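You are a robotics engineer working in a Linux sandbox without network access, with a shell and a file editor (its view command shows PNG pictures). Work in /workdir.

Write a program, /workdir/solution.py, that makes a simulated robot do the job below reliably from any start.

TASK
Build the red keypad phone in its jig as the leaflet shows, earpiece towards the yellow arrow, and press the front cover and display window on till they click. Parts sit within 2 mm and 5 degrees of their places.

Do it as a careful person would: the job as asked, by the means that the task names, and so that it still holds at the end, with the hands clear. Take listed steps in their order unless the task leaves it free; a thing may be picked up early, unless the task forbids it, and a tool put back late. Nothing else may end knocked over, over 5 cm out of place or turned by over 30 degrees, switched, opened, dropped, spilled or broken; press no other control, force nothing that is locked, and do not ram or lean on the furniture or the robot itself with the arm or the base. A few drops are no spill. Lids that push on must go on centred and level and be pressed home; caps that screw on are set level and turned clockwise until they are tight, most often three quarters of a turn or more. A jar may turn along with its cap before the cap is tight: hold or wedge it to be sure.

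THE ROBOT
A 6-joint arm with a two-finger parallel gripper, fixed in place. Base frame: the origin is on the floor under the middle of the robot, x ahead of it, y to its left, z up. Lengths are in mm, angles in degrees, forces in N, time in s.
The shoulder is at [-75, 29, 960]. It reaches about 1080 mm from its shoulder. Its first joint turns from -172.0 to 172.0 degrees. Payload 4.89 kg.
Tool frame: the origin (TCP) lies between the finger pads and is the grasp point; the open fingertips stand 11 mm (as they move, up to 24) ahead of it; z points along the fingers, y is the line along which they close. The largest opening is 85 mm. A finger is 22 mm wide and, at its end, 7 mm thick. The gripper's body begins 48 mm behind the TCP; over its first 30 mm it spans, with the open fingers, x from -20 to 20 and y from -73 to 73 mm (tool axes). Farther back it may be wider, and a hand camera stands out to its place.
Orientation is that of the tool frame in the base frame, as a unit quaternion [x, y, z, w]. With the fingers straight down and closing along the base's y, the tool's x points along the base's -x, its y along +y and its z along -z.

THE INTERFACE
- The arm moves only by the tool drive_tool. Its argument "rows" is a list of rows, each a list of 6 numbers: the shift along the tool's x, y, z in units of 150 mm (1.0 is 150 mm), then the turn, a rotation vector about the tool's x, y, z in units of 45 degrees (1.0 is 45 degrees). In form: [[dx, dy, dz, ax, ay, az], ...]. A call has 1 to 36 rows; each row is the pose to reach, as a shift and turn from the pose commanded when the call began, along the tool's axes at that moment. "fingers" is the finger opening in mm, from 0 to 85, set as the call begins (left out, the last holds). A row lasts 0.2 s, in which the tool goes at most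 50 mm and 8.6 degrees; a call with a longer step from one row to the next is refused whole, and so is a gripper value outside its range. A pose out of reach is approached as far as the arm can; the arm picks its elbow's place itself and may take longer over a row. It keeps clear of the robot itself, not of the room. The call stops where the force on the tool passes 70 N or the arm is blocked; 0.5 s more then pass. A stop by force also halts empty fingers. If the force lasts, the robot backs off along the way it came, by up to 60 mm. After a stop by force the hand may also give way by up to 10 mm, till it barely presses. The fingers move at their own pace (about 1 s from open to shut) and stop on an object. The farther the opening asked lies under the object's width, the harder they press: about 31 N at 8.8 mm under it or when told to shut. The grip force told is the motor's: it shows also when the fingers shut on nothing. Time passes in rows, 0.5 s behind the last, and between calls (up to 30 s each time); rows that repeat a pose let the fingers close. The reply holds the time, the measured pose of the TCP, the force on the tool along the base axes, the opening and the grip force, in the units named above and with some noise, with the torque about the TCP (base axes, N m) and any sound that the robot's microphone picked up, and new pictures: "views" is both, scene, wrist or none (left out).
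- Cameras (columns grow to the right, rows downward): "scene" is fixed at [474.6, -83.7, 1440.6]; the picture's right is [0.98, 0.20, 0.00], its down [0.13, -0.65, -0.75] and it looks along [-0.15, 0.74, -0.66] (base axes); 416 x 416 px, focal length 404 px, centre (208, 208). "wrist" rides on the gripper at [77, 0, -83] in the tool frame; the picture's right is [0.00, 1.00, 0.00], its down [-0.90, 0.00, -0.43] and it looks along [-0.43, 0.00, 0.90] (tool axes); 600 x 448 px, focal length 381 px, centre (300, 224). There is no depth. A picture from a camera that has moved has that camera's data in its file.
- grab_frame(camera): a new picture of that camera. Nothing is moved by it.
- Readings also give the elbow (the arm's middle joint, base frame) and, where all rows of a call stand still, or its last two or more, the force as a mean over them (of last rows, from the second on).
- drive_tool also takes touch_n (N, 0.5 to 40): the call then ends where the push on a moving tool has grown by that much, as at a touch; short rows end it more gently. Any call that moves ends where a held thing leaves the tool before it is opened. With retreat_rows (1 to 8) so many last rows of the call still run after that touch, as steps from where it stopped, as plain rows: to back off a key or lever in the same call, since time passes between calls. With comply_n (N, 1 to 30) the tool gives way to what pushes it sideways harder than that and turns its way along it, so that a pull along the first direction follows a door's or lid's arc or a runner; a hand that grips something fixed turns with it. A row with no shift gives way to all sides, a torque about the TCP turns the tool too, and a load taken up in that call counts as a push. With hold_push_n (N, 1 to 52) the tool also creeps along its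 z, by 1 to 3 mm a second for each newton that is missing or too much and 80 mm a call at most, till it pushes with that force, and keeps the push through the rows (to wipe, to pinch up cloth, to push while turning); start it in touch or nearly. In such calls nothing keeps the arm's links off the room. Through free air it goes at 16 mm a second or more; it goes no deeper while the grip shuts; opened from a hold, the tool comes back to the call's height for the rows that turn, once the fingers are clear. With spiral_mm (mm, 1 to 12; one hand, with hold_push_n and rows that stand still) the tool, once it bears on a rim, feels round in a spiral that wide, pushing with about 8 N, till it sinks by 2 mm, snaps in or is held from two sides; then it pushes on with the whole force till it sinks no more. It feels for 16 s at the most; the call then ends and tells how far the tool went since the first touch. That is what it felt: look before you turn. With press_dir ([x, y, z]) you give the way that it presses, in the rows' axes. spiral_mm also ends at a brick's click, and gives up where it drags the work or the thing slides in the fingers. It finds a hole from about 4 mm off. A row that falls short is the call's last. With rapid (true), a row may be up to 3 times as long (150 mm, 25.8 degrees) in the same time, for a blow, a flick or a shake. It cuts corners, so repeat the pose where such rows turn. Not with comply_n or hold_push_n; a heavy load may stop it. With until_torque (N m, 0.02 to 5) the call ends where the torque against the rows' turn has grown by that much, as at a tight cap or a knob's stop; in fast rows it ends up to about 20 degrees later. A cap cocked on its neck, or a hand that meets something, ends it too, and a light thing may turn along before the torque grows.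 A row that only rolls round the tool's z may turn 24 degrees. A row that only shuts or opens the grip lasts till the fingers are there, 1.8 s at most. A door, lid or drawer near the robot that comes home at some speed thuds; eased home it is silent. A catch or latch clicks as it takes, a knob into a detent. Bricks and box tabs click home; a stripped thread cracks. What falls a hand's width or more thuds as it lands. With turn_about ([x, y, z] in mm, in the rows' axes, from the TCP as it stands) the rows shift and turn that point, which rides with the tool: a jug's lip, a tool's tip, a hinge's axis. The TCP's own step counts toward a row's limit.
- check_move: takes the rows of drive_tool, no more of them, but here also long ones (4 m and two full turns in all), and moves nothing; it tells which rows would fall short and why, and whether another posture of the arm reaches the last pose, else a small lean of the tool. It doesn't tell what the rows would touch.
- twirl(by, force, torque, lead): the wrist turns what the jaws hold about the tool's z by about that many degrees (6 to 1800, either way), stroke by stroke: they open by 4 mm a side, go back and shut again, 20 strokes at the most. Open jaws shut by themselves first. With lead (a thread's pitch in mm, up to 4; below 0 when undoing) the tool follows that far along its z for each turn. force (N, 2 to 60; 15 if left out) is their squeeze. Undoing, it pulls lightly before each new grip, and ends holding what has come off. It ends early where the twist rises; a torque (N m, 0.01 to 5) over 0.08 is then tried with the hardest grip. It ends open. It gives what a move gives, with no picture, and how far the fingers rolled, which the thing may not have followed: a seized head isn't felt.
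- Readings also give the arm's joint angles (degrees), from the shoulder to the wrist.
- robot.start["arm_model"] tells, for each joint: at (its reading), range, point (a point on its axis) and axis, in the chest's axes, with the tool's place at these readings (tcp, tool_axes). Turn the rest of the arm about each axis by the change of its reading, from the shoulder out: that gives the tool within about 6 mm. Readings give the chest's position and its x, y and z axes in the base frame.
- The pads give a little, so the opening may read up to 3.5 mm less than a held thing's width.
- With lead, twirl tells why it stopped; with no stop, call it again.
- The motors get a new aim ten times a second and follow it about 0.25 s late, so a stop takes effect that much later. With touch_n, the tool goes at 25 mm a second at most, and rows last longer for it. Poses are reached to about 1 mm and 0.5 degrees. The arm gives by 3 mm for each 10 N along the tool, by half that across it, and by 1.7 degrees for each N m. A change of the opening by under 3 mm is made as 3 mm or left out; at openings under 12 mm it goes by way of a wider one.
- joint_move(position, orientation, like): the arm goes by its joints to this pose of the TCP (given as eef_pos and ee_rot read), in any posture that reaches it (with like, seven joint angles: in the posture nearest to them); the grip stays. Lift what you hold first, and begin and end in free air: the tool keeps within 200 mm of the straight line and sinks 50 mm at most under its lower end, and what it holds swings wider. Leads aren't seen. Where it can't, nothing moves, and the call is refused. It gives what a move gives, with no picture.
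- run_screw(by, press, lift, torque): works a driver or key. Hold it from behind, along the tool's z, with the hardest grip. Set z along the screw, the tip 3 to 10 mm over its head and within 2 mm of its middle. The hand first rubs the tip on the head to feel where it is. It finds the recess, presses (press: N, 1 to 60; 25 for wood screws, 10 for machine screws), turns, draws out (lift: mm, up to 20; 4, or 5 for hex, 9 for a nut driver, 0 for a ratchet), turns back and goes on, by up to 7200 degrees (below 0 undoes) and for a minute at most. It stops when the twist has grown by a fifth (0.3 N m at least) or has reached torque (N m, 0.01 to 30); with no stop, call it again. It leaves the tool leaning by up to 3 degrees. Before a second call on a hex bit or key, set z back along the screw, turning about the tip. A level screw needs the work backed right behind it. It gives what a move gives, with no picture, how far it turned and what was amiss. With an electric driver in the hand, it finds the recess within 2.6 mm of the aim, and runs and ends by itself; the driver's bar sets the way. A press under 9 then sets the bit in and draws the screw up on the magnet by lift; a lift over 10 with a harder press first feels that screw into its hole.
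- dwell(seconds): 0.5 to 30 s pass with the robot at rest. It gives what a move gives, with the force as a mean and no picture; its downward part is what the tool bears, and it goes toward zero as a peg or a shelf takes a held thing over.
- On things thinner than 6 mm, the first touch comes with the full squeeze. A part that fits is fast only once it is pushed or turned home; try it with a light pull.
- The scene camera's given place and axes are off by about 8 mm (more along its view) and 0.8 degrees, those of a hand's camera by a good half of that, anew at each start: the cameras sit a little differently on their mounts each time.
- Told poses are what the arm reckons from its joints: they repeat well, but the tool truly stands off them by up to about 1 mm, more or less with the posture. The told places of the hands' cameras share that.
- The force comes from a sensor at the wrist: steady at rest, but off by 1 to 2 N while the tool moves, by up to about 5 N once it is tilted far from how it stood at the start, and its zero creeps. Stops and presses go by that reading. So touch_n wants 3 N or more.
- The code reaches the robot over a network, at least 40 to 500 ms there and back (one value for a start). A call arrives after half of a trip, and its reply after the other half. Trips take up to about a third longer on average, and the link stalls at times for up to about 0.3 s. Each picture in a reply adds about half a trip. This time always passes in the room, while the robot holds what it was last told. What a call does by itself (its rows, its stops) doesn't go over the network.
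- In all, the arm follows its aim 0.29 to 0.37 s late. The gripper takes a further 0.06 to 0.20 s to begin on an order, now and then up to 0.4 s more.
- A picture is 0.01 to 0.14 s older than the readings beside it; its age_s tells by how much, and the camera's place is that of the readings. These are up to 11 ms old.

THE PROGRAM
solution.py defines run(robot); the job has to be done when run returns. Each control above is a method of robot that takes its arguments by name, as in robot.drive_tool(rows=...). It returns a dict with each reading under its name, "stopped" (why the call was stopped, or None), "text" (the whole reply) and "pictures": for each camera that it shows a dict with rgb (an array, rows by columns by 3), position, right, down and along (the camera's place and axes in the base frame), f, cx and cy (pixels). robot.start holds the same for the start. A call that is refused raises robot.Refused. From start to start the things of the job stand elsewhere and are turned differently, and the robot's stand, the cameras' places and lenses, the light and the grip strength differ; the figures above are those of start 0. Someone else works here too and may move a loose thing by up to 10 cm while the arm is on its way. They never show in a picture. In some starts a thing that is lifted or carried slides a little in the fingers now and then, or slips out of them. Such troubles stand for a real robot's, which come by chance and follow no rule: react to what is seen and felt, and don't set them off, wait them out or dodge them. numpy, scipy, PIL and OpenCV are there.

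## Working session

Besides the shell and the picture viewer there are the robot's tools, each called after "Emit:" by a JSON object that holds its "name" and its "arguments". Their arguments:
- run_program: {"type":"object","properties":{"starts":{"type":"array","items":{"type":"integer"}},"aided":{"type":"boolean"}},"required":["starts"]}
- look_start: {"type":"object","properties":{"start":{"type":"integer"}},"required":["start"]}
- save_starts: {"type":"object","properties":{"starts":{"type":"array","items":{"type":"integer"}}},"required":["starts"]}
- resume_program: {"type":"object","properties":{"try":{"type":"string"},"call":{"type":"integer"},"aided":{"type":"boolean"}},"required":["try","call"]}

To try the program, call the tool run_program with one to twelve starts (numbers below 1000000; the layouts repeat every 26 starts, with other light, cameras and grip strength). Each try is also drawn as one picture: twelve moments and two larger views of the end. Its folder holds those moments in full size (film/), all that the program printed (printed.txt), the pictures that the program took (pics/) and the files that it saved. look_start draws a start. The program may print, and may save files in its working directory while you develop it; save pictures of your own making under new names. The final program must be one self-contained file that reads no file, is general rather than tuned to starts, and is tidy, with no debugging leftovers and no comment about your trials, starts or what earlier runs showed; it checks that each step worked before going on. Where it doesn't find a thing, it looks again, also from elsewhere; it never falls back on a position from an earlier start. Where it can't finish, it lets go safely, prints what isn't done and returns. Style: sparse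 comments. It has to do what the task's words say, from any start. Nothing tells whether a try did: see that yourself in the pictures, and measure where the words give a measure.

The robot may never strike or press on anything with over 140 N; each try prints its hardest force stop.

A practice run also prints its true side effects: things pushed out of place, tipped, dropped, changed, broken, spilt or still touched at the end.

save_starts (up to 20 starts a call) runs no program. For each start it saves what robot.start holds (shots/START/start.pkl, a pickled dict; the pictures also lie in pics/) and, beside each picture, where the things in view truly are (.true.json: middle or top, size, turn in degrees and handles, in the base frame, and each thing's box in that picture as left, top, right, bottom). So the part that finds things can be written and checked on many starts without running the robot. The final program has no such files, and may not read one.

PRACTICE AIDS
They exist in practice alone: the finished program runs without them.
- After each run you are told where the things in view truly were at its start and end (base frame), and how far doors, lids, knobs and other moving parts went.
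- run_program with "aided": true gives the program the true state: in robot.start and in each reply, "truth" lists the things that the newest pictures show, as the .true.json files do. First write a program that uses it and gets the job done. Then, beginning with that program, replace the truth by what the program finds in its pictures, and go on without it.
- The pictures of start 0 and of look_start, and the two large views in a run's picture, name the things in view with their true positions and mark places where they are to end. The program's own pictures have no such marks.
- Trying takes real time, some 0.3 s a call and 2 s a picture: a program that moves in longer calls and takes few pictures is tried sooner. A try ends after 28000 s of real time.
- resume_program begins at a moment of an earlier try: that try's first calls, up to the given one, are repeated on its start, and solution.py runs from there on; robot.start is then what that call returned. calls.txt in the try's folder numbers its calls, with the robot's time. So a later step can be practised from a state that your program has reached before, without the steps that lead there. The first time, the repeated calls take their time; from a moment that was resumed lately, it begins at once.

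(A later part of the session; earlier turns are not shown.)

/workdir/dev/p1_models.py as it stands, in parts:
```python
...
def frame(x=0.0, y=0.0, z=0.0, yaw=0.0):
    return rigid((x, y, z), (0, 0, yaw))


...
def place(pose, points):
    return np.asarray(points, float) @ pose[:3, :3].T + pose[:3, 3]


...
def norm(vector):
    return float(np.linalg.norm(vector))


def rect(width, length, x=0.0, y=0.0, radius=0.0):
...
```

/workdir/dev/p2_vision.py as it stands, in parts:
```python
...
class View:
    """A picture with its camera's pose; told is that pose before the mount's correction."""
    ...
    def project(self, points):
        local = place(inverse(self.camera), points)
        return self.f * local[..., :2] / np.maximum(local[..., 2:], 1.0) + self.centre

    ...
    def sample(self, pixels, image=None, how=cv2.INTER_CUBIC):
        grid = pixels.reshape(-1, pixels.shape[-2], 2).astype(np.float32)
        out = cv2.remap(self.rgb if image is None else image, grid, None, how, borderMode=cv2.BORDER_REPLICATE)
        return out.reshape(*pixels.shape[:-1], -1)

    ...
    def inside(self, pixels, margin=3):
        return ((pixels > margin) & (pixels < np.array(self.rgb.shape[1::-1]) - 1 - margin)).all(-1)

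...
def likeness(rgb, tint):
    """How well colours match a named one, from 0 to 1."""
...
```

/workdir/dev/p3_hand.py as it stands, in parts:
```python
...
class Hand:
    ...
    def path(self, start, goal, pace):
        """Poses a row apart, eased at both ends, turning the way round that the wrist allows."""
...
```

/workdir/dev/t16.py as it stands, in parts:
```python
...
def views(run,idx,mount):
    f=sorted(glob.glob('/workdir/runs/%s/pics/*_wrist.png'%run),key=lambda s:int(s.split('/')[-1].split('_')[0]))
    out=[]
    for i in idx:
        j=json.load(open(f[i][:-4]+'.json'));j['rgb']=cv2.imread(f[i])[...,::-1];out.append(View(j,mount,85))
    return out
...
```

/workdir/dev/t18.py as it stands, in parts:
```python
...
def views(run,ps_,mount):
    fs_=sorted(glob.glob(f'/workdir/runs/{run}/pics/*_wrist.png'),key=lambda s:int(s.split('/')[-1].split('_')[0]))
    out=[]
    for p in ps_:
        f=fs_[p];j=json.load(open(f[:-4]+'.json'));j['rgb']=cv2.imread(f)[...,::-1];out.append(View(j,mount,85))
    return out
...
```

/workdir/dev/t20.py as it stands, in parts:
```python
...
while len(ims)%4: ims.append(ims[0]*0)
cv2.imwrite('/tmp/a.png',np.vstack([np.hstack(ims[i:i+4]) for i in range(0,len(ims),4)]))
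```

Emit:
{"name": "run_program", "arguments": {"starts": [100,101,102,103,104,105,106,107,108,109,110,111]}}

```text
start 100: the program ran to its end; ended at 800 s after 416 calls; force stops 0; side effects: none; picture: runs/052_start100/film.png
truly, at the start (base frame, mm): red back shell middle [212.0, 618.0, 746.0], turned 129.0 degrees; small white battery middle [111.0, 937.0, 755.0], turned -38.0 degrees; round loudspeaker middle [513.0, 493.0, 755.0], turned -44.0 degrees; orange aerial block middle [65.0, 878.0, 755.0], turned -38.0 degrees; blue shaker motor middle [479.0, 458.0, 755.0], turned -44.0 degrees; long green circuit board middle [144.0, 861.0, 754.0], turned -38.0 degrees; small display middle [437.0, 512.0, 754.0], turned -44.0 degrees; silver earpiece middle [44.0, 851.0, 754.0], turned -38.0 degrees; rubber key mat middle [495.0, 572.0, 756.0], turned -44.0 degrees; red front cover middle [404.0, 629.0, 749.0], turned 130.0 degrees; display window middle [559.0, 533.0, 754.0], turned -44.0 degrees; right phone parts board middle [463.0, 549.0, 746.0], turned -44.0 degrees
truly, at the end (base frame, mm): red back shell middle [325.0, 736.0, 758.0], turned -45.0 degrees; long green circuit board middle [324.0, 736.0, 762.0], turned -45.0 degrees; small display middle [341.0, 753.0, 764.0], turned -45.0 degrees; rubber key mat middle [308.0, 719.0, 766.0], turned -45.0 degrees; red front cover middle [325.0, 736.0, 764.0], turned -45.0 degrees; display window middle [342.0, 752.0, 769.0], turned -45.0 degrees; keypad phone leaflet middle [433.0, 942.0, 873.0], turned -40.0 degrees; left phone parts board middle [150.0, 857.0, 746.0], turned -38.0 degrees; right phone parts board middle [463.0, 549.0, 746.0], turned -44.0 degrees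; blue pump cap middle [71.0, 987.0, 753.0], turned -45.0 degrees; green swab tube middle [9.0, 960.0, 777.0], turned -45.0 degrees; white spray pump middle [31.0, 1027.0, 758.0], turned -45.0 degrees
The phone is built.

start 101: the program ran to its end; ended at 749 s after 374 calls; force stops 0; side effects: none; picture: runs/052_start101/film.png
truly, at the start (base frame, mm): red back shell middle [208.0, 695.0, 751.0], turned 140.0 degrees; small white battery middle [82.0, 820.0, 755.0], turned -27.0 degrees; round loudspeaker middle [504.0, 443.0, 755.0], turned -49.0 degrees; orange aerial block middle [48.0, 753.0, 755.0], turned -27.0 degrees; blue shaker motor middle [466.0, 410.0, 755.0], turned -49.0 degrees; long green circuit board middle [129.0, 751.0, 754.0], turned -27.0 degrees; small display middle [429.0, 468.0, 754.0], turned -49.0 degrees; silver earpiece middle [32.0, 722.0, 754.0], turned -27.0 degrees; rubber key mat middle [492.0, 523.0, 756.0], turned -49.0 degrees; red front cover middle [408.0, 554.0, 749.0], turned -49.0 degrees; display window middle [553.0, 478.0, 754.0], turned -49.0 degrees; left phone parts board middle [135.0, 748.0, 746.0], turned -27.0 degrees
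truly, at the end (base frame, mm): red back shell middle [360.0, 701.0, 758.0], turned -45.0 degrees; long green circuit board middle [361.0, 701.0, 762.0], turned -45.0 degrees; small display middle [377.0, 717.0, 764.0], turned -45.0 degrees; rubber key mat middle [344.0, 684.0, 766.0], turned -45.0 degrees; red front cover middle [360.0, 701.0, 764.0], turned -45.0 degrees; display window middle [377.0, 718.0, 769.0], turned -45.0 degrees; keypad phone leaflet middle [477.0, 899.0, 873.0], turned -43.0 degrees; right phone parts board middle [459.0, 503.0, 746.0], turned -49.0 degrees; left phone parts board middle [135.0, 748.0, 746.0], turned -27.0 degrees; blue pump cap middle [106.0, 952.0, 753.0], turned -45.0 degrees; green swab tube middle [44.0, 924.0, 777.0], turned -45.0 degrees; white spray pump middle [66.0, 991.0, 758.0], turned -45.0 degrees
The phone is built.

start 102: the program ran to its end; ended at 919 s after 470 calls; force stops 0; side effects: none; picture: runs/052_start102/film.png
truly, at the start (base frame, mm): red back shell middle [242.0, 561.0, 746.0], turned -53.0 degrees; small white battery middle [258.0, 928.0, 755.0], turned -43.0 degrees; round loudspeaker middle [567.0, 428.0, 755.0], turned -55.0 degrees; blue shaker motor middle [526.0, 399.0, 755.0], turned -55.0 degrees; long green circuit board middle [284.0, 849.0, 754.0], turned -43.0 degrees; small display middle [495.0, 460.0, 754.0], turned -55.0 degrees; rubber key mat middle [563.0, 508.0, 756.0], turned -55.0 degrees; red front cover middle [482.0, 548.0, 749.0], turned -55.0 degrees; display window middle [619.0, 458.0, 754.0], turned -55.0 degrees; right phone parts board middle [528.0, 492.0, 746.0], turned -55.0 degrees
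truly, at the end (base frame, mm): red back shell middle [431.0, 701.0, 758.0], turned -45.0 degrees; small display middle [447.0, 718.0, 764.0], turned -45.0 degrees; rubber key mat middle [414.0, 684.0, 766.0], turned -45.0 degrees; red front cover middle [431.0, 701.0, 764.0], turned -45.0 degrees; display window middle [448.0, 718.0, 769.0], turned -45.0 degrees; keypad phone leaflet middle [638.0, 824.0, 873.0], turned -45.0 degrees; left phone parts board middle [289.0, 844.0, 746.0], turned -43.0 degrees; right phone parts board middle [533.0, 494.0, 746.0], turned -53.0 degrees; blue pump cap middle [176.0, 952.0, 753.0], turned -45.0 degrees
earpiece: it slipped out of the fingers
front cover: it is no longer where it was seen
display window: the fingers missed it
The phone is built.

start 103: the program ran to its end; ended at 1802 s after 843 calls; force stops 0; side effects: none; picture: runs/052_start103/film.png
truly, at the start (base frame, mm): red back shell middle [375.0, 572.0, 746.0], turned 128.0 degrees; small white battery middle [300.0, 861.0, 755.0], turned -61.0 degrees; round loudspeaker middle [631.0, 423.0, 755.0], turned -69.0 degrees; orange aerial block middle [234.0, 825.0, 755.0], turned -61.0 degrees; long green circuit board middle [300.0, 777.0, 754.0], turned -61.0 degrees; small display middle [569.0, 472.0, 754.0], turned -69.0 degrees; silver earpiece middle [204.0, 808.0, 754.0], turned -61.0 degrees; rubber key mat middle [646.0, 502.0, 756.0], turned -69.0 degrees; red front cover middle [551.0, 600.0, 748.0], turned 114.0 degrees; display window middle [688.0, 440.0, 754.0], turned -69.0 degrees; left phone parts board middle [303.0, 771.0, 746.0], turned -61.0 degrees; green swab tube middle [186.0, 924.0, 777.0],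 turned -45.0 degrees
truly, at the end (base frame, mm): red back shell middle [502.0, 701.0, 758.0], turned -45.0 degrees; long green circuit board middle [501.0, 701.0, 762.0], turned -45.0 degrees; small display middle [518.0, 717.0, 764.0], turned -45.0 degrees; rubber key mat middle [485.0, 684.0, 766.0], turned -45.0 degrees; red front cover middle [502.0, 701.0, 764.0], turned -45.0 degrees; display window middle [519.0, 717.0, 769.0], turned -44.0 degrees; keypad phone leaflet middle [722.0, 798.0, 873.0], turned -45.0 degrees; left phone parts board middle [303.0, 771.0, 746.0], turned -61.0 degrees; right phone parts board middle [604.0, 492.0, 746.0], turned -69.0 degrees; blue pump cap middle [247.0, 952.0, 753.0], turned -45.0 degrees; green swab tube middle [186.0, 924.0, 777.0], turned -45.0 degrees; white spray pump middle [208.0, 991.0, 758.0], turned -45.0 degrees
battery: it slipped out of the fingers
loudspeaker: it slipped out of the fingers
loudspeaker: something is in the way of the fingers
loudspeaker: something is in the way of the fingers
loudspeaker: something is in the way of the fingers
loudspeaker: something is in the way of the fingers
loudspeaker: something is in the way of the fingers
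loudspeaker: something is in the way of the fingers
loudspeaker: something is in the way of the fingers
loudspeaker: something is in the way of the fingers
display window: it slipped out of the fingers
The phone is built.

start 104: the program ran to its end; ended at 704 s after 374 calls; force stops 0; side effects: none; picture: runs/052_start104/film.png
truly, at the start (base frame, mm): red back shell middle [310.0, 631.0, 751.0], turned 174.0 degrees; small white battery middle [214.0, 782.0, 755.0], turned -42.0 degrees; round loudspeaker middle [634.0, 425.0, 755.0], turned -47.0 degrees; orange aerial block middle [164.0, 727.0, 755.0], turned -42.0 degrees; blue shaker motor middle [598.0, 390.0, 755.0], turned -47.0 degrees; long green circuit board middle [241.0, 703.0, 754.0], turned -42.0 degrees; small display middle [558.0, 447.0, 754.0], turned -47.0 degrees; silver earpiece middle [140.0, 701.0, 754.0], turned -42.0 degrees; rubber key mat middle [619.0, 504.0, 756.0], turned -47.0 degrees; red front cover middle [534.0, 532.0, 749.0], turned -47.0 degrees; display window middle [681.0, 462.0, 754.0], turned -47.0 degrees; right phone parts board middle [586.0, 483.0, 746.0], turned -47.0 degrees
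truly, at the end (base frame, mm): red back shell middle [467.0, 665.0, 758.0], turned -45.0 degrees; small display middle [483.0, 681.0, 764.0], turned -45.0 degrees; rubber key mat middle [450.0, 649.0, 766.0], turned -45.0 degrees; red front cover middle [467.0, 665.0, 764.0], turned -45.0 degrees; display window middle [483.0, 682.0, 769.0], turned -45.0 degrees; keypad phone leaflet middle [621.0, 816.0, 873.0], turned -49.0 degrees; right phone parts board middle [586.0, 483.0, 746.0], turned -47.0 degrees; left phone parts board middle [246.0, 699.0, 746.0], turned -42.0 degrees; blue pump cap middle [212.0, 916.0, 753.0], turned -45.0 degrees; green swab tube middle [150.0, 889.0, 777.0], turned -45.0 degrees
The phone is built.

start 105: the program ran to its end; ended at 793 s after 411 calls; force stops 0; side effects: none; picture: runs/052_start105/film.png
truly, at the start (base frame, mm): red back shell middle [433.0, 786.0, 751.0], turned -48.0 degrees; small white battery middle [368.0, 943.0, 755.0], turned -59.0 degrees; round loudspeaker middle [673.0, 502.0, 755.0], turned -59.0 degrees; orange aerial block middle [304.0, 905.0, 755.0], turned -59.0 degrees; blue shaker motor middle [630.0, 477.0, 755.0], turned -59.0 degrees; long green circuit board middle [371.0, 860.0, 754.0], turned -59.0 degrees; small display middle [604.0, 540.0, 754.0], turned -59.0 degrees; rubber key mat middle [675.0, 583.0, 756.0], turned -59.0 degrees; red front cover middle [598.0, 629.0, 749.0], turned -59.0 degrees; display window middle [727.0, 529.0, 754.0], turned -59.0 degrees
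truly, at the end (base frame, mm): red back shell middle [538.0, 736.0, 758.0], turned -45.0 degrees; long green circuit board middle [538.0, 736.0, 762.0], turned -45.0 degrees; small display middle [554.0, 752.0, 764.0], turned -45.0 degrees; rubber key mat middle [521.0, 719.0, 766.0], turned -45.0 degrees; red front cover middle [538.0, 736.0, 764.0], turned -45.0 degrees; display window middle [554.0, 752.0, 769.0], turned -45.0 degrees; keypad phone leaflet middle [763.0, 809.0, 873.0], turned -46.0 degrees; right phone parts board middle [639.0, 569.0, 746.0], turned -59.0 degrees; left phone parts board middle [375.0, 854.0, 746.0], turned -59.0 degrees; blue pump cap middle [283.0, 987.0, 753.0], turned -45.0 degrees; green swab tube middle [221.0, 960.0, 777.0], turned -45.0 degrees; white spray pump middle [243.0, 1027.0, 758.0], turned -45.0 degrees
The phone is built.

start 106: the program ran to its end; ended at 823 s after 459 calls; force stops 0; side effects: none; picture: runs/052_start106/film.png
truly, at the start (base frame, mm): red back shell middle [250.0, 756.0, 750.0], turned 163.0 degrees; small white battery middle [176.0, 994.0, 755.0], turned -31.0 degrees; round loudspeaker middle [578.0, 567.0, 755.0], turned -28.0 degrees; orange aerial block middle [137.0, 930.0, 755.0], turned -31.0 degrees; blue shaker motor middle [555.0, 522.0, 755.0], turned -28.0 degrees; long green circuit board middle [218.0, 922.0, 754.0], turned -31.0 degrees; small display middle [500.0, 563.0, 754.0], turned -28.0 degrees; rubber key mat middle [538.0, 636.0, 756.0], turned -28.0 degrees; red front cover middle [448.0, 635.0, 749.0], turned -28.0 degrees; display window middle [611.0, 617.0, 754.0], turned -28.0 degrees
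truly, at the end (base frame, mm): red back shell middle [396.0, 807.0, 758.0], turned -45.0 degrees; long green circuit board middle [395.0, 807.0, 762.0], turned -45.0 degrees; small display middle [412.0, 823.0, 764.0], turned -45.0 degrees; rubber key mat middle [379.0, 790.0, 766.0], turned -45.0 degrees; red front cover middle [396.0, 807.0, 764.0], turned -45.0 degrees; display window middle [413.0, 823.0, 769.0], turned -45.0 degrees; keypad phone leaflet middle [568.0, 1011.0, 873.0], turned -55.0 degrees; left phone parts board middle [224.0, 918.0, 746.0], turned -31.0 degrees; right phone parts board middle [514.0, 606.0, 746.0], turned -28.0 degrees; green swab tube middle [80.0, 1030.0, 777.0], turned -45.0 degrees; white spray pump middle [102.0, 1097.0, 758.0], turned -45.0 degrees
display window: it slipped out of the fingers
The phone is built.

start 107: the program ran to its end; ended at 927 s after 437 calls; force stops 0; side effects: none; picture: runs/052_start107/film.png
truly, at the start (base frame, mm): red back shell middle [134.0, 691.0, 746.0], turned -11.0 degrees; small white battery middle [260.0, 944.0, 755.0], turned -48.0 degrees; round loudspeaker middle [673.0, 504.0, 755.0], turned -42.0 degrees; orange aerial block middle [204.0, 893.0, 755.0], turned -48.0 degrees; blue shaker motor middle [640.0, 466.0, 755.0], turned -42.0 degrees; long green circuit board middle [279.0, 863.0, 754.0], turned -48.0 degrees; small display middle [596.0, 519.0, 754.0], turned -42.0 degrees; silver earpiece middle [178.0, 870.0, 754.0], turned -48.0 degrees; rubber key mat middle [651.0, 581.0, 756.0], turned -42.0 degrees; red front cover middle [564.0, 602.0, 749.0], turned -42.0 degrees; display window middle [717.0, 545.0, 754.0], turned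 -42.0 degrees; left phone parts board middle [284.0, 858.0, 746.0], turned -48.0 degrees
truly, at the end (base frame, mm): red back shell middle [431.0, 701.0, 758.0], turned -45.0 degrees; small display middle [448.0, 718.0, 764.0], turned -45.0 degrees; rubber key mat middle [415.0, 685.0, 766.0], turned -46.0 degrees; red front cover middle [431.0, 701.0, 764.0], turned -45.0 degrees; display window middle [448.0, 717.0, 769.0], turned -45.0 degrees; keypad phone leaflet middle [662.0, 838.0, 873.0], turned -40.0 degrees; left phone parts board middle [284.0, 858.0, 746.0], turned -48.0 degrees; right phone parts board middle [620.0, 557.0, 746.0], turned -42.0 degrees; blue pump cap middle [177.0, 952.0, 753.0], turned -45.0 degrees; green swab tube middle [115.0, 924.0, 777.0], turned -45.0 degrees
display: it slipped out of the fingers
The phone is built.

start 108: the program ran to its end; ended at 688 s after 369 calls; force stops 0; side effects: none; picture: runs/052_start108/film.png
truly, at the start (base frame, mm): red back shell middle [142.0, 708.0, 746.0], turned -70.0 degrees; small white battery middle [336.0, 856.0, 755.0], turned -44.0 degrees; round loudspeaker middle [644.0, 376.0, 755.0], turned -25.0 degrees; orange aerial block middle [284.0, 802.0, 755.0], turned -44.0 degrees; blue shaker motor middle [623.0, 330.0, 755.0], turned -25.0 degrees; long green circuit board middle [360.0, 777.0, 754.0], turned -44.0 degrees; small display middle [565.0, 368.0, 754.0], turned -25.0 degrees; silver earpiece middle [259.0, 777.0, 754.0], turned -44.0 degrees; rubber key mat middle [600.0, 443.0, 756.0], turned -25.0 degrees; red front cover middle [510.0, 437.0, 749.0], turned -25.0 degrees; display window middle [673.0, 428.0, 754.0], turned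 -25.0 degrees; right phone parts board middle [578.0, 411.0, 746.0], turned -25.0 degrees
truly, at the end (base frame, mm): red back shell middle [502.0, 629.0, 758.0], turned -45.0 degrees; long green circuit board middle [502.0, 629.0, 762.0], turned -45.0 degrees; small display middle [518.0, 646.0, 764.0], turned -46.0 degrees; rubber key mat middle [485.0, 613.0, 766.0], turned -45.0 degrees; red front cover middle [502.0, 629.0, 764.0], turned -45.0 degrees; display window middle [519.0, 646.0, 769.0], turned -45.0 degrees; keypad phone leaflet middle [638.0, 807.0, 873.0], turned -49.0 degrees; left phone parts board middle [365.0, 772.0, 746.0], turned -44.0 degrees; right phone parts board middle [578.0, 412.0, 746.0], turned -25.0 degrees; blue pump cap middle [247.0, 881.0, 753.0], turned -45.0 degrees; green swab tube middle [186.0, 853.0, 777.0], turned -45.0 degrees; white spray pump middle [208.0, 921.0, 758.0], turned -45.0 degrees
The phone is built.

start 109: the program ran to its end; ended at 755 s after 397 calls; force stops 0; side effects: none; picture: runs/052_start109/film.png
truly, at the start (base frame, mm): red back shell middle [362.0, 576.0, 746.0], turned 82.0 degrees; small white battery middle [341.0, 890.0, 755.0], turned -45.0 degrees; round loudspeaker middle [728.0, 437.0, 755.0], turned -31.0 degrees; orange aerial block middle [289.0, 837.0, 755.0], turned -45.0 degrees; blue shaker motor middle [702.0, 394.0, 755.0], turned -31.0 degrees; long green circuit board middle [365.0, 811.0, 754.0], turned -45.0 degrees; small display middle [649.0, 438.0, 754.0], turned -31.0 degrees; rubber key mat middle [692.0, 509.0, 756.0], turned -31.0 degrees; red front cover middle [602.0, 513.0, 749.0], turned -31.0 degrees; display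 window middle [763.0, 485.0, 754.0], turned -31.0 degrees; right phone parts board middle [666.0, 480.0, 746.0], turned -31.0 degrees
truly, at the end (base frame, mm): red back shell middle [537.0, 666.0, 758.0], turned -45.0 degrees; small display middle [553.0, 683.0, 764.0], turned -45.0 degrees; rubber key mat middle [520.0, 649.0, 766.0], turned -44.0 degrees; red front cover middle [537.0, 666.0, 764.0], turned -45.0 degrees; display window middle [554.0, 682.0, 769.0], turned -45.0 degrees; keypad phone leaflet middle [708.0, 870.0, 873.0], turned -49.0 degrees; left phone parts board middle [370.0, 806.0, 746.0], turned -45.0 degrees; right phone parts board middle [666.0, 480.0, 746.0], turned -31.0 degrees; blue pump cap middle [282.0, 917.0, 753.0], turned -45.0 degrees; green swab tube middle [221.0, 889.0, 777.0], turned -45.0 degrees; white spray pump middle [243.0, 956.0, 758.0], turned -45.0 degrees
The phone is built.

start 110: the program ran to its end; ended at 716 s after 373 calls; force stops 0; side effects: none; picture: runs/052_start110/film.png
truly, at the start (base frame, mm): red back shell middle [285.0, 569.0, 749.0], turned 5.0 degrees; small white battery middle [239.0, 835.0, 755.0], turned -40.0 degrees; round loudspeaker middle [631.0, 424.0, 755.0], turned -45.0 degrees; orange aerial block middle [191.0, 778.0, 755.0], turned -40.0 degrees; blue shaker motor middle [595.0, 389.0, 755.0], turned -45.0 degrees; long green circuit board middle [269.0, 758.0, 754.0], turned -40.0 degrees; small display middle [555.0, 444.0, 754.0], turned -45.0 degrees; silver earpiece middle [168.0, 751.0, 754.0], turned -40.0 degrees; rubber key mat middle [614.0, 502.0, 756.0], turned -45.0 degrees; red front cover middle [527.0, 528.0, 749.0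], turned -45.0 degrees; display window middle [677.0, 463.0, 754.0], turned -45.0 degrees
truly, at the end (base frame, mm): red back shell middle [431.0, 630.0, 758.0], turned -45.0 degrees; small display middle [448.0, 647.0, 764.0], turned -46.0 degrees; rubber key mat middle [415.0, 614.0, 766.0], turned -45.0 degrees; red front cover middle [431.0, 630.0, 764.0], turned -45.0 degrees; display window middle [448.0, 647.0, 769.0], turned -45.0 degrees; keypad phone leaflet middle [600.0, 805.0, 873.0], turned -55.0 degrees; left phone parts board middle [274.0, 753.0, 746.0], turned -40.0 degrees; right phone parts board middle [582.0, 481.0, 746.0], turned -45.0 degrees; blue pump cap middle [176.0, 881.0, 753.0], turned -45.0 degrees; green swab tube middle [115.0, 854.0, 777.0], turned -45.0 degrees; white spray pump middle [137.0, 921.0, 758.0], turned -45.0 degrees
The phone is built.

start 111: the program ran to its end; ended at 783 s after 375 calls; force stops 0; side effects: none; picture: runs/052_start111/film.png
truly, at the start (base frame, mm): red back shell middle [355.0, 513.0, 746.0], turned -64.0 degrees; small white battery middle [262.0, 879.0, 755.0], turned -41.0 degrees; round loudspeaker middle [638.0, 430.0, 755.0], turned -59.0 degrees; orange aerial block middle [212.0, 823.0, 755.0], turned -41.0 degrees; blue shaker motor middle [595.0, 404.0, 755.0], turned -59.0 degrees; long green circuit board middle [290.0, 801.0, 754.0], turned -41.0 degrees; small display middle [568.0, 468.0, 754.0], turned -59.0 degrees; rubber key mat middle [640.0, 511.0, 756.0], turned -59.0 degrees; red front cover middle [562.0, 556.0, 749.0], turned -59.0 degrees; display window middle [692.0, 457.0, 754.0], turned -59.0 degrees
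truly, at the end (base frame, mm): red back shell middle [467.0, 665.0, 758.0], turned -45.0 degrees; long green circuit board middle [467.0, 664.0, 762.0], turned -45.0 degrees; small display middle [483.0, 681.0, 764.0], turned -45.0 degrees; rubber key mat middle [450.0, 647.0, 766.0], turned -45.0 degrees; red front cover middle [467.0, 665.0, 764.0], turned -45.0 degrees; display window middle [483.0, 681.0, 769.0], turned -44.0 degrees; keypad phone leaflet middle [674.0, 829.0, 873.0], turned -56.0 degrees; right phone parts board middle [603.0, 497.0, 746.0], turned -59.0 degrees; left phone parts board middle [295.0, 796.0, 746.0], turned -41.0 degrees
The phone is built.
```

```bash
cd /workdir; cp solution.py dev/final_052.py; ls runs/052_start103 runs/052_start103/film | head -30; ls runs/052_start103/pics | head -6; head -20 runs/052_start103/calls.txt; cat runs/052_start103/pics/$(ls runs/052_start103/pics | grep json | head -1) | head -c 600; cat dev/rl.py | head -20
```

```text
runs/052_start103:
calls.txt
film
film.png
pics
printed.txt
solution.py

runs/052_start103/film:
00_0s.png
01_46s.png
02_103s.png
03_155s.png
04_243s.png
05_382s.png
06_562s.png
07_885s.png
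08_1056s.png
09_1238s.png
10_1539s.png
11_1802s.png
000_scene.json
000_scene.png
000_wrist.json
000_wrist.png
003_wrist.json
003_wrist.png
1 12.5 s drive_tool
2 12.8 s grab_frame
3 19.7 s drive_tool
4 20.1 s grab_frame
5 22.7 s drive_tool
6 27.9 s drive_tool
7 29.3 s drive_tool
8 32.6 s drive_tool
9 33.0 s grab_frame
10 35.5 s drive_tool
11 35.9 s grab_frame
12 39.6 s drive_tool
13 39.9 s grab_frame
14 42.9 s drive_tool
15 43.2 s grab_frame
16 46.1 s drive_tool
17 46.5 s grab_frame
18 50.2 s drive_tool
19 50.6 s grab_frame
20 53.1 s drive_tool
{"position": [-89.9, 821.4, 1526.8], "right": [-0.3645, -0.9312, 0.0], "down": [-0.7219, 0.2826, -0.6317], "along": [0.5882, -0.2302, -0.7752], "f": 462.1, "cx": 208.0, "cy": 208.0, "age_s": 0.105}exec(open('/workdir/dev/lib.py').read())
import re
class Run:
    def __init__(s,name):
        s.d='/workdir/runs/'+name
        s.f=sorted(glob.glob(s.d+'/pics/*_wrist.png'))
        s.W=pickle.load(open(s.d+'/widths.pkl','rb'))
        s.st={int(re.findall(r'state(\d+)',f)[0]):pickle.load(open(f,'rb')) for f in glob.glob(s.d+'/state*.pkl')}
        s.mount=s.st[0]['mount'];s.jig=s.st[0]['jig']
    def view(s,p):
        j=json.load(open(s.f[p][:-4]+'.json'));j['rgb']=cv2.imread(s.f[p])[...,::-1]
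        return View(j,s.mount,s.W[p-1])
    def built(s,k):
        nm={m.name:m for m in M.values()}
        return [(M['jig'],s.jig)]+[(nm[n],p) for n,p in s.st[k]['built'].items()]
```

View /workdir/runs/052_start103/film.png

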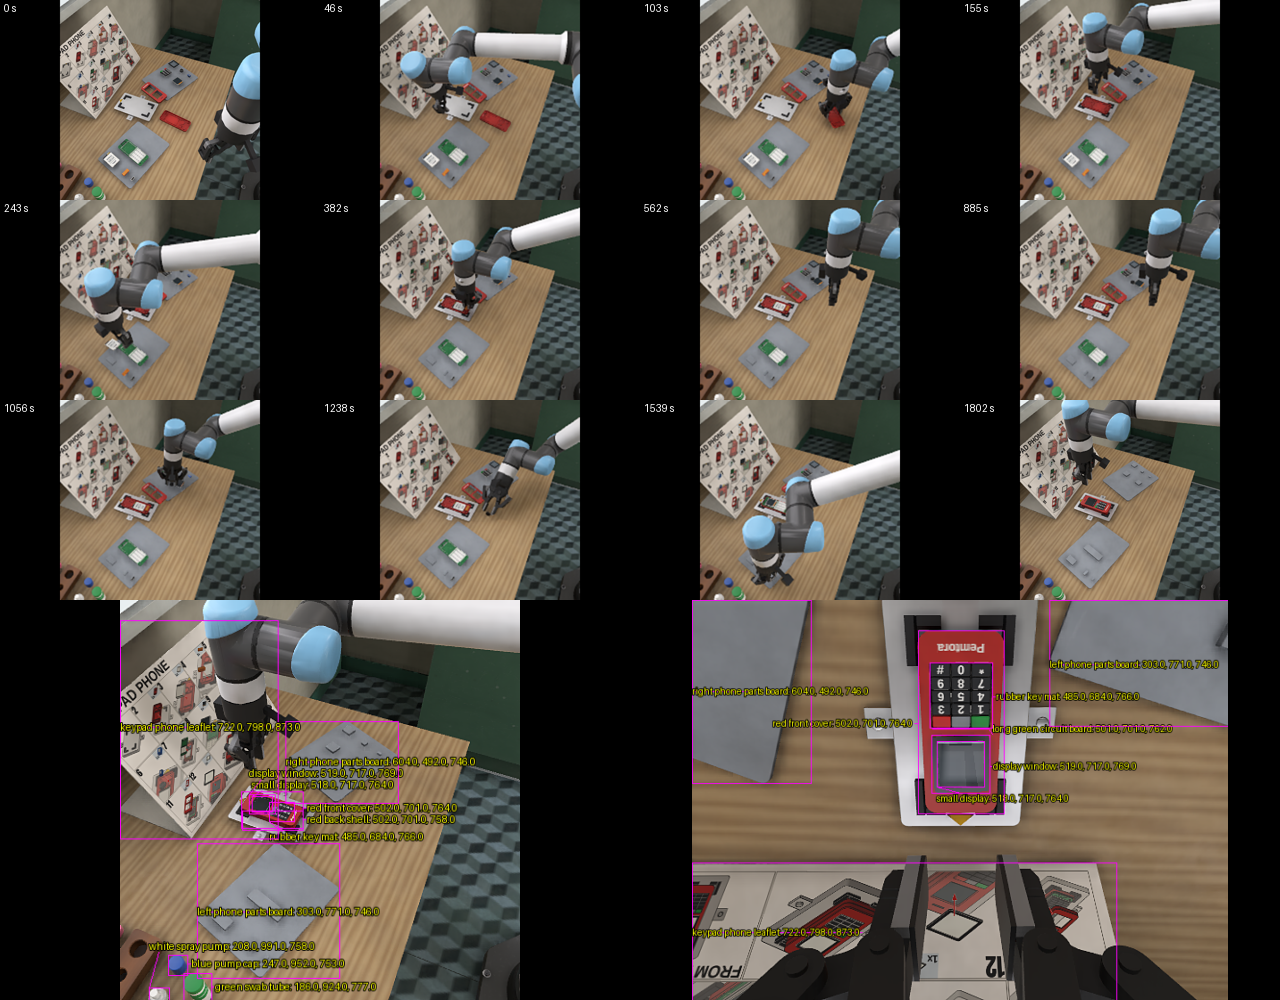

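```bash
cd /workdir; cat > dev/ver.py <<'E'
import sys,glob,json,cv2,numpy as np
exec(open('/workdir/dev/final_052.py').read())
rows=[[],[],[]]
for a in sys.argv[1:]:
    run,x,y=a.split(':');jig=frame(float(x),float(y),752,-45)
    fs=sorted(glob.glob(f'/workdir/runs/{run}/pics/*_wrist.png'),key=lambda s:int(s.split('/')[-1].split('_')[0]))
    g=np.dstack(np.meshgrid(np.arange(-40,40,.5),np.arange(90,-80,-.5),8.0))
    best=[None]*3
    for f in fs:
        j=json.load(open(f[:-4]+'.json'));j['rgb']=cv2.imread(f)[...,::-1];v=View(j)
        d=norm(v.camera[:3,3]-jig[:3,3])
        if not(140<d<300) or not v.inside(v.project(place(jig,rect(60,130)@np.eye(2,3)))).all(): continue
        im=v.sample(v.project(place(jig,g)))
        def n(t,x0,x1,y0,y1): return (likeness(im[2*(90-y1):2*(90-y0),2*(x0+40):2*(x1+40)],t)>.5).mean()
        if n('blue',0,28,14,44)>.04 and n('orange',-12,22,-62,-40)>.08 and n('green',-20,20,-60,60)<.02: best[0]=im
        if n('green',-24,24,42,60)>.3 and n('dark',-15,15,-40,-15)>.3 and n('glass',-12,12,14,34)>.3: best[1]=im
        if n('red',-24,24,46,60)>.5 and n('dark',-15,15,-40,-15)>.3: best[2]=im
    for r,b in zip(rows,best):
        b=np.zeros((340,160,3)) if b is None else b
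        b=np.ascontiguousarray(b.clip(0,255).astype(np.uint8)[...,::-1]);cv2.putText(b,run.split('start')[1],(2,14),0,.5,(0,0,255),1);r.append(b)
cv2.imwrite('/tmp/a.png',np.vstack([np.hstack(r) for r in rows]))
E
python dev/ver.py 052_start100:325:736 052_start101:360:701 052_start102:431:701 052_start103:502:701 052_start104:467:665 052_start105:538:736 052_start106:396:807 052_start107:431:701 052_start108:502:629 052_start109:537:666 052_start110:431:630 052_start111:467:665
```

```text
(no output)
```

View /tmp/a.png

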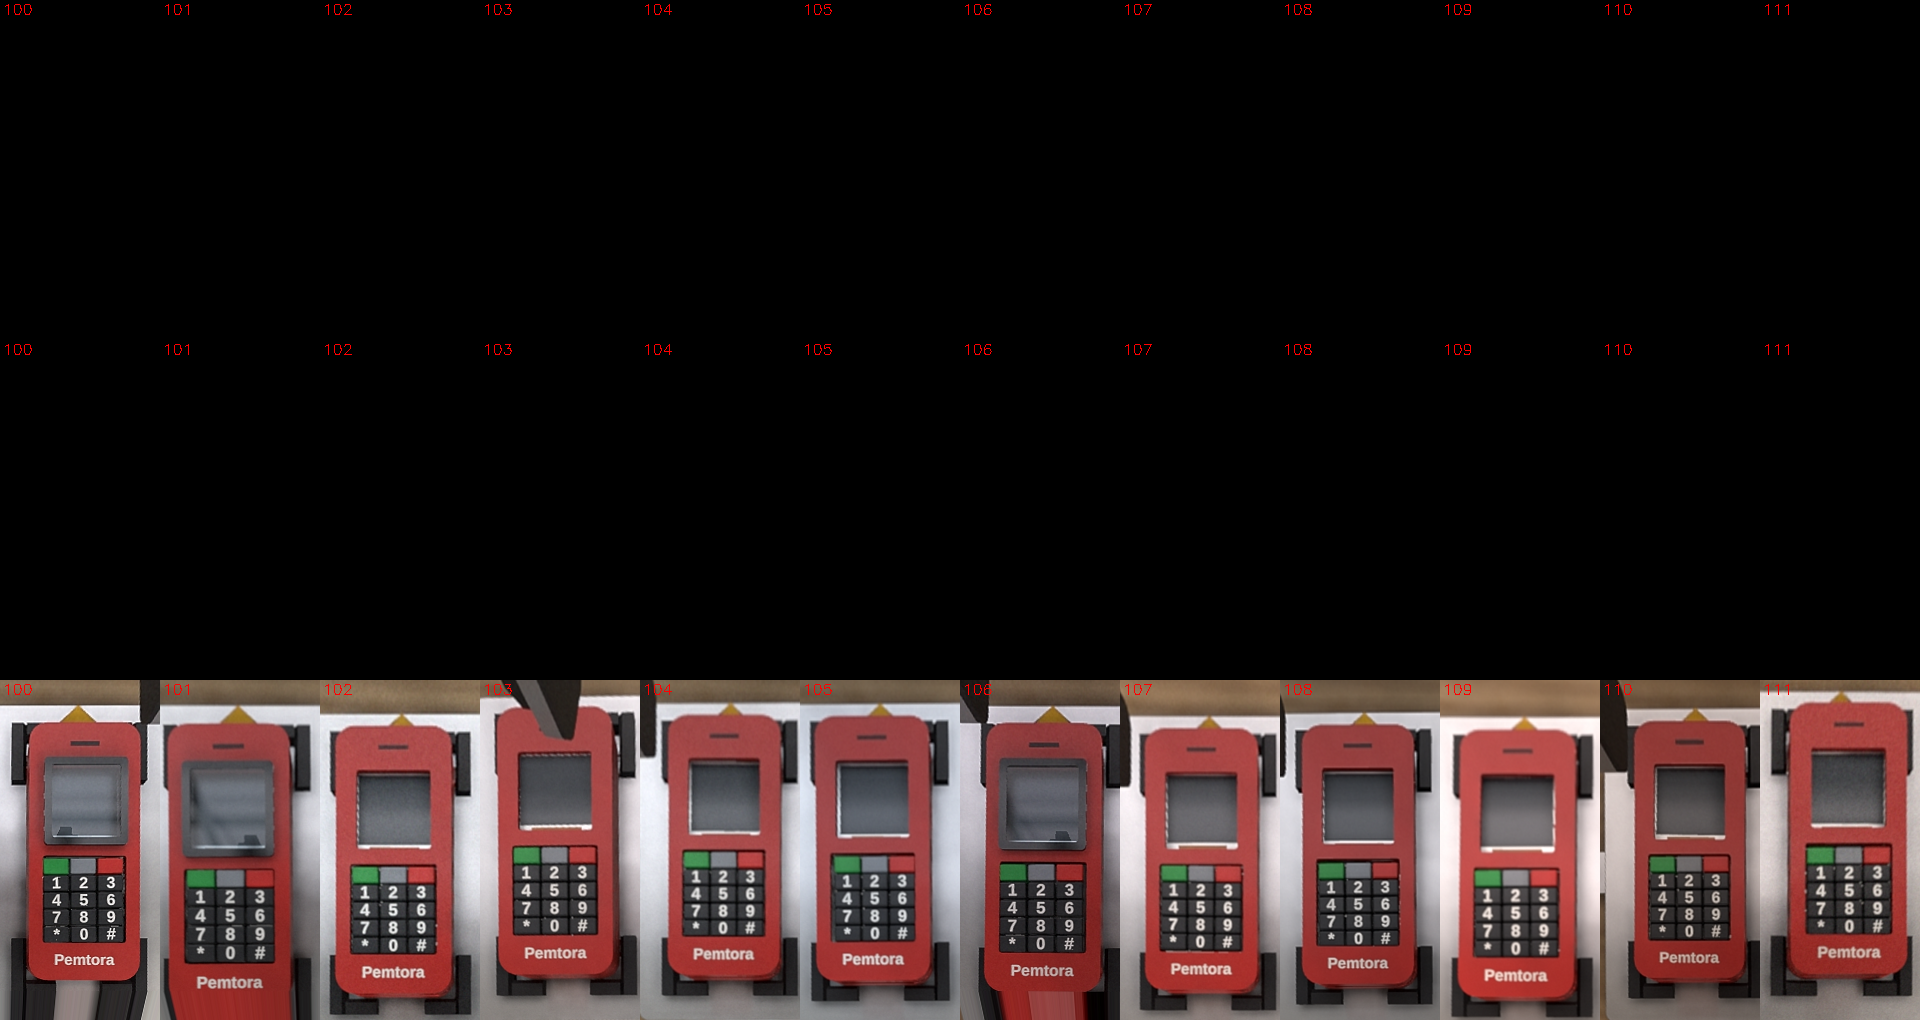

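```bash
cd /workdir; python - <<'E'
s=open('dev/ver.py').read()
s=s.replace("if not(140<d<300) or not v.inside(v.project(place(jig,rect(60,130)@np.eye(2,3)))).all(): continue","if not(140<d<330) or not v.inside(v.project(place(jig,rect(40,90)@np.eye(2,3)))).all(): continue")
s=s.replace("if n('blue',0,28,14,44)>.04 and n('orange',-12,22,-62,-40)>.08 and n('green',-20,20,-60,60)<.02","if n('blue',-5,35,10,48)>.015 and n('white',-15,15,-35,5)>.15 and n('green',-20,20,-60,60)<.02 and n('red',-20,20,44,58)>.3")
s=s.replace("n('green',-24,24,42,60)>.3 and n('dark',-15,15,-40,-15)>.3 and n('glass',-12,12,14,34)>.3","n('green',-24,24,42,62)>.12 and n('dark',-15,15,-40,-15)>.2 and n('glass',-12,12,14,34)>.2")
s=s.replace("rect(40,90)@np.eye(2,3)","np.c_[rect(40,90),[8]*4]")
open('dev/ver.py','w').write(s)
E
python dev/ver.py 052_start100:325:736 052_start101:360:701 052_start102:431:701 052_start103:502:701 052_start104:467:665 052_start105:538:736 052_start106:396:807 052_start107:431:701 052_start108:502:629 052_start109:537:666 052_start110:431:630 052_start111:467:665
```

```text
(no output)
```

View /tmp/a.png

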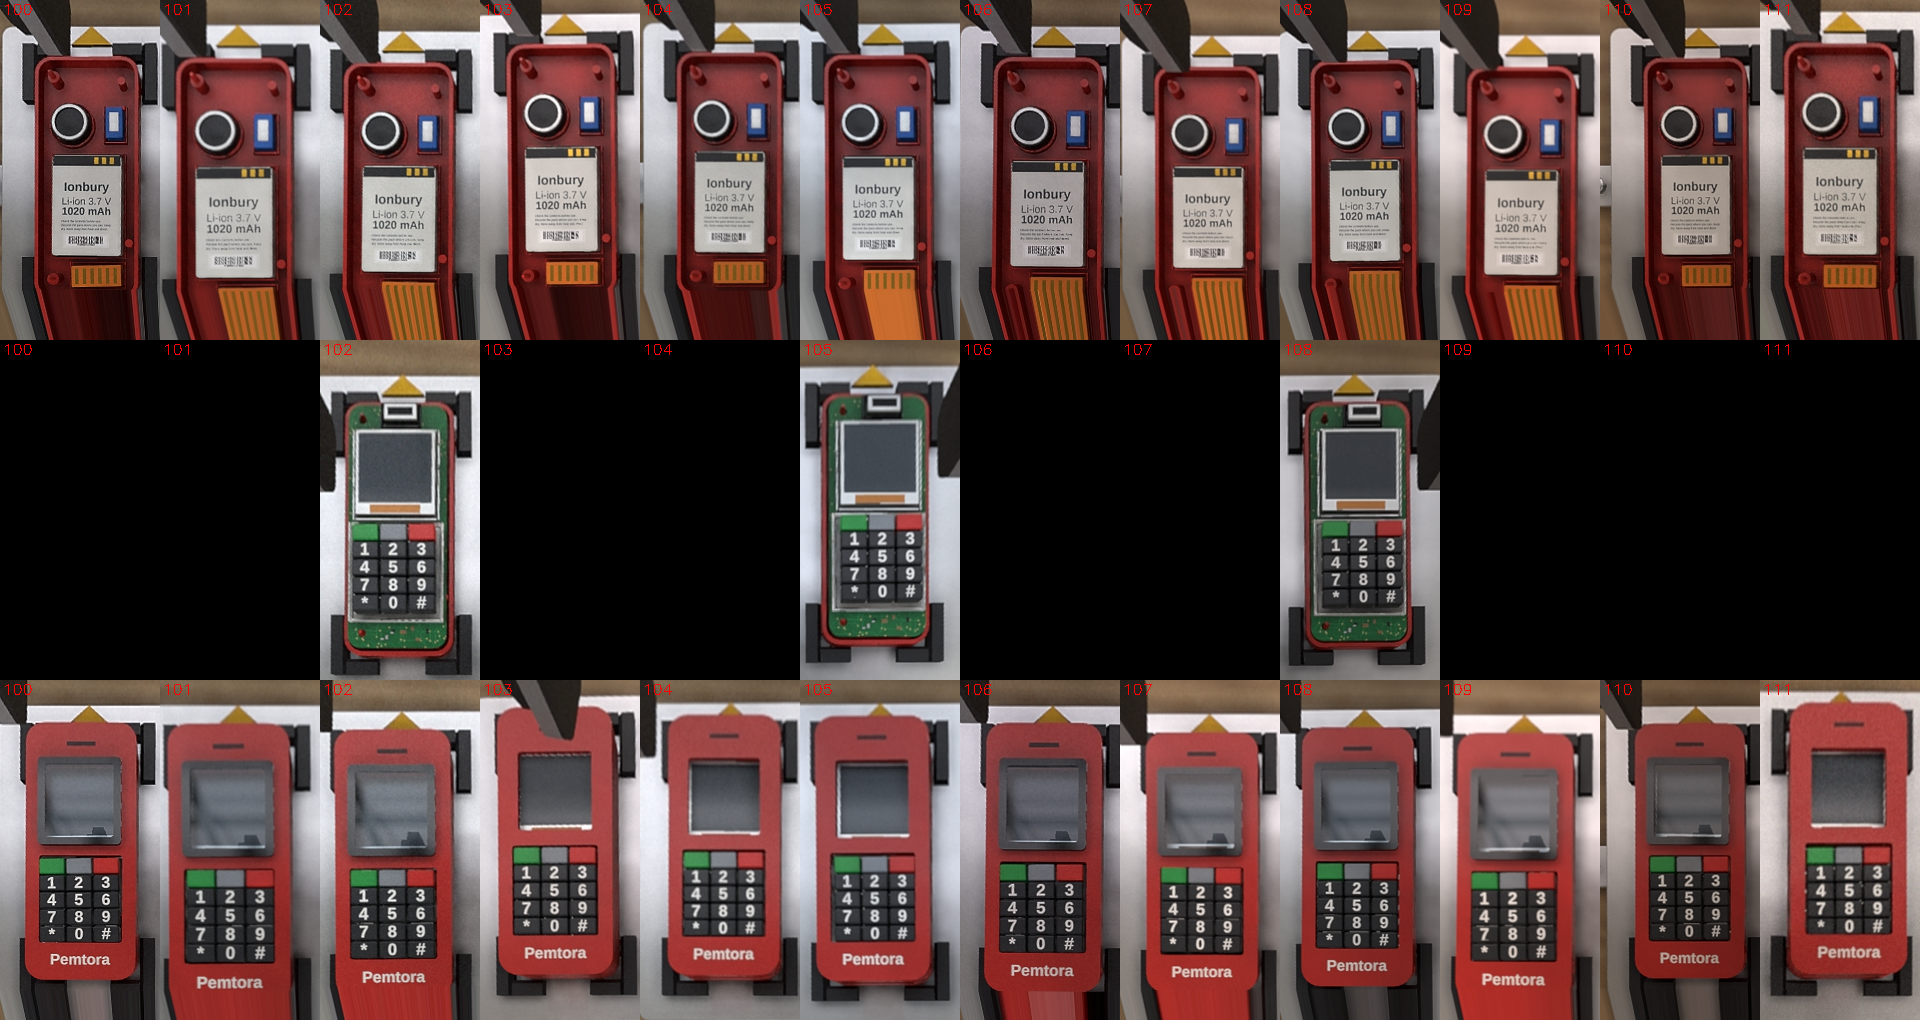

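```bash
cd /workdir; python - <<'E'
s=open('dev/ver.py').read()
s=s.replace("n('green',-24,24,42,62)>.12 and n('dark',-15,15,-40,-15)>.2 and n('glass',-12,12,14,34)>.2","n('green',-28,28,38,66)>.04 and n('orange',-20,20,-4,18)>.02 and n('red',-15,15,46,56)<.2 and n('silver',-12,16,44,64)>.02")
open('dev/ver.py','w').write(s)
E
python dev/ver.py 052_start100:325:736 052_start101:360:701 052_start102:431:701 052_start103:502:701 052_start104:467:665 052_start105:538:736 052_start106:396:807 052_start107:431:701 052_start108:502:629 052_start109:537:666 052_start110:431:630 052_start111:467:665; python -c "
import cv2;a=cv2.imread('/tmp/a.png');cv2.imwrite('/tmp/a.png',a[340:680])"
```

```text
(no output)
```

View /tmp/a.png

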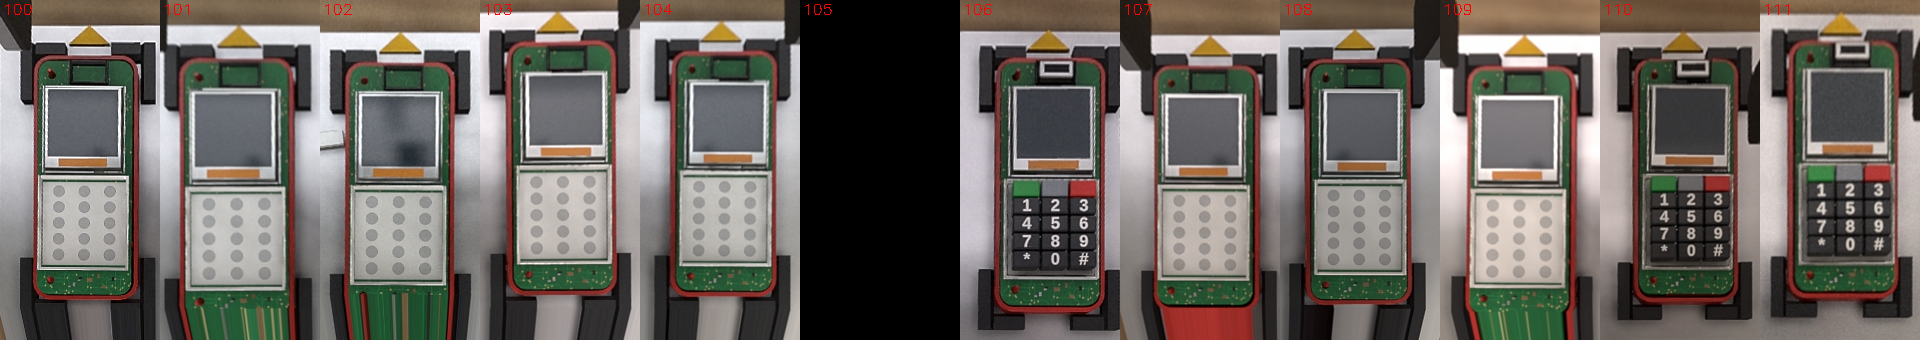

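```bash
cd /workdir; python - <<'E'
s=open('dev/ver.py').read()
s=s.replace("n('green',-28,28,38,66)>.04 and n('orange',-20,20,-4,18)>.02 and n('red',-15,15,46,56)<.2 and n('silver',-12,16,44,64)>.02","n('dark',-15,15,-40,-15)>.2 and n('red',-15,15,46,56)<.2 and n('red',-15,15,-56,-46)<.3 and n('yellow',-15,15,66,89)>.02")
open('dev/ver.py','w').write(s)
E
python dev/ver.py 052_start100:325:736 052_start101:360:701 052_start102:431:701 052_start103:502:701 052_start104:467:665 052_start105:538:736 052_start106:396:807 052_start107:431:701 052_start108:502:629 052_start109:537:666 052_start110:431:630 052_start111:467:665; python -c "
import cv2;a=cv2.imread('/tmp/a.png');cv2.imwrite('/tmp/a.png',a[340:680])"
```

```text
(no output)
```

View /tmp/a.png

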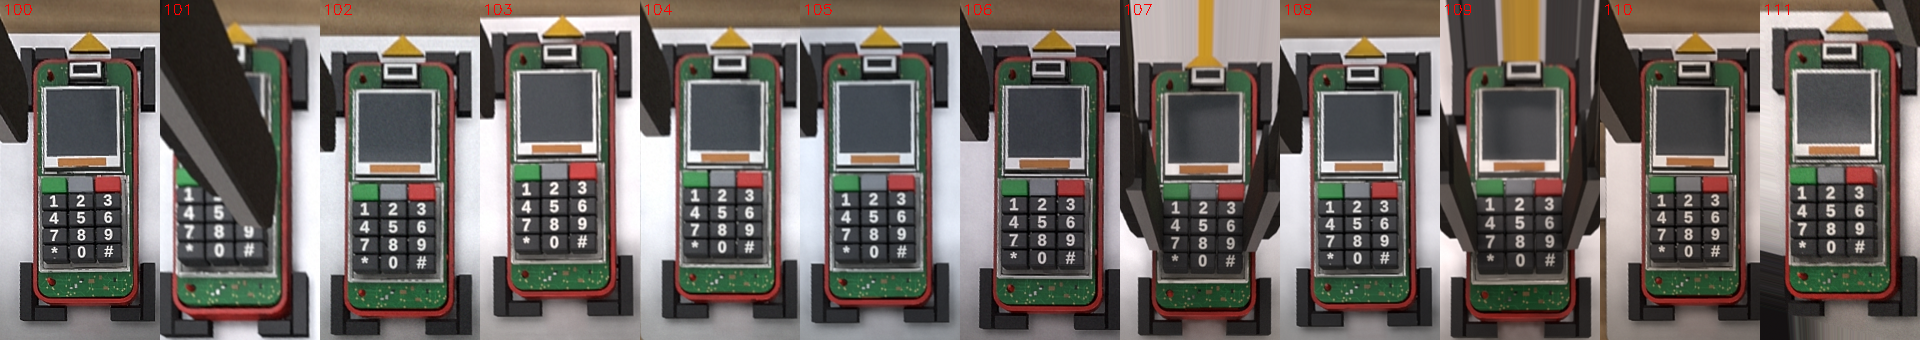

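```bash
cd /workdir; cat > dev/sheet.py <<'E'
import cv2,glob,numpy as np,sys,os
# dev/sheet.py RUN FROM TO STEP   contact sheet of wrist pictures by call number
r,a,b,s=sys.argv[1],*map(int,sys.argv[2:5])
f=[x for x in sorted(glob.glob('/workdir/runs/%s/pics/*_wrist.png'%r),key=lambda s:int(os.path.basename(s).split('_')[0])) if a<=int(os.path.basename(x).split('_')[0])<=b][::s][:20]
ims=[]
for x in f:
    im=cv2.resize(cv2.imread(x),(360,269),interpolation=cv2.INTER_AREA);cv2.putText(im,os.path.basename(x).split('_')[0],(4,16),0,.6,(0,255,255),2);ims.append(im)
while len(ims)%5: ims.append(ims[-1]*0)
cv2.imwrite('/tmp/a.png',np.vstack([np.hstack(ims[i:i+5]) for i in range(0,len(ims),5)]))
E
awk '$2>380 && $2<1150 && $4=="grab_frame"{printf "%s ",$1}' runs/052_start103/calls.txt; python dev/sheet.py 052_start103 195 330 2; cp /tmp/a.png /tmp/b.png;  python dev/sheet.py 052_start101 255 330 1
```

```text
176 178 182 184 189 191 193 195 197 199 202 206 213 215 217 219 221 223 225 227 229 231 237 239 241 243 245 247 249 251 253 255 261 263 265 267 269 271 273 275 277 279 281 283 285 287 289 292 299 301 303 305 307 309 311 313 319 321 323 325 327 329 331 333 335 337 343 345 347 349 351 353 355 357 359 362 369 371 373 375 377 379 381 383 389 391 394 396 398 400 402 404 406 409 415 417 419 421 423 425 427 429 431 434 441 443 445 447 449 451 453 455 462 464 466 468 470 472 474 476 478 480 486 488 490 492 494 496 498 500 502 505 509 517 519 521 526 
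```

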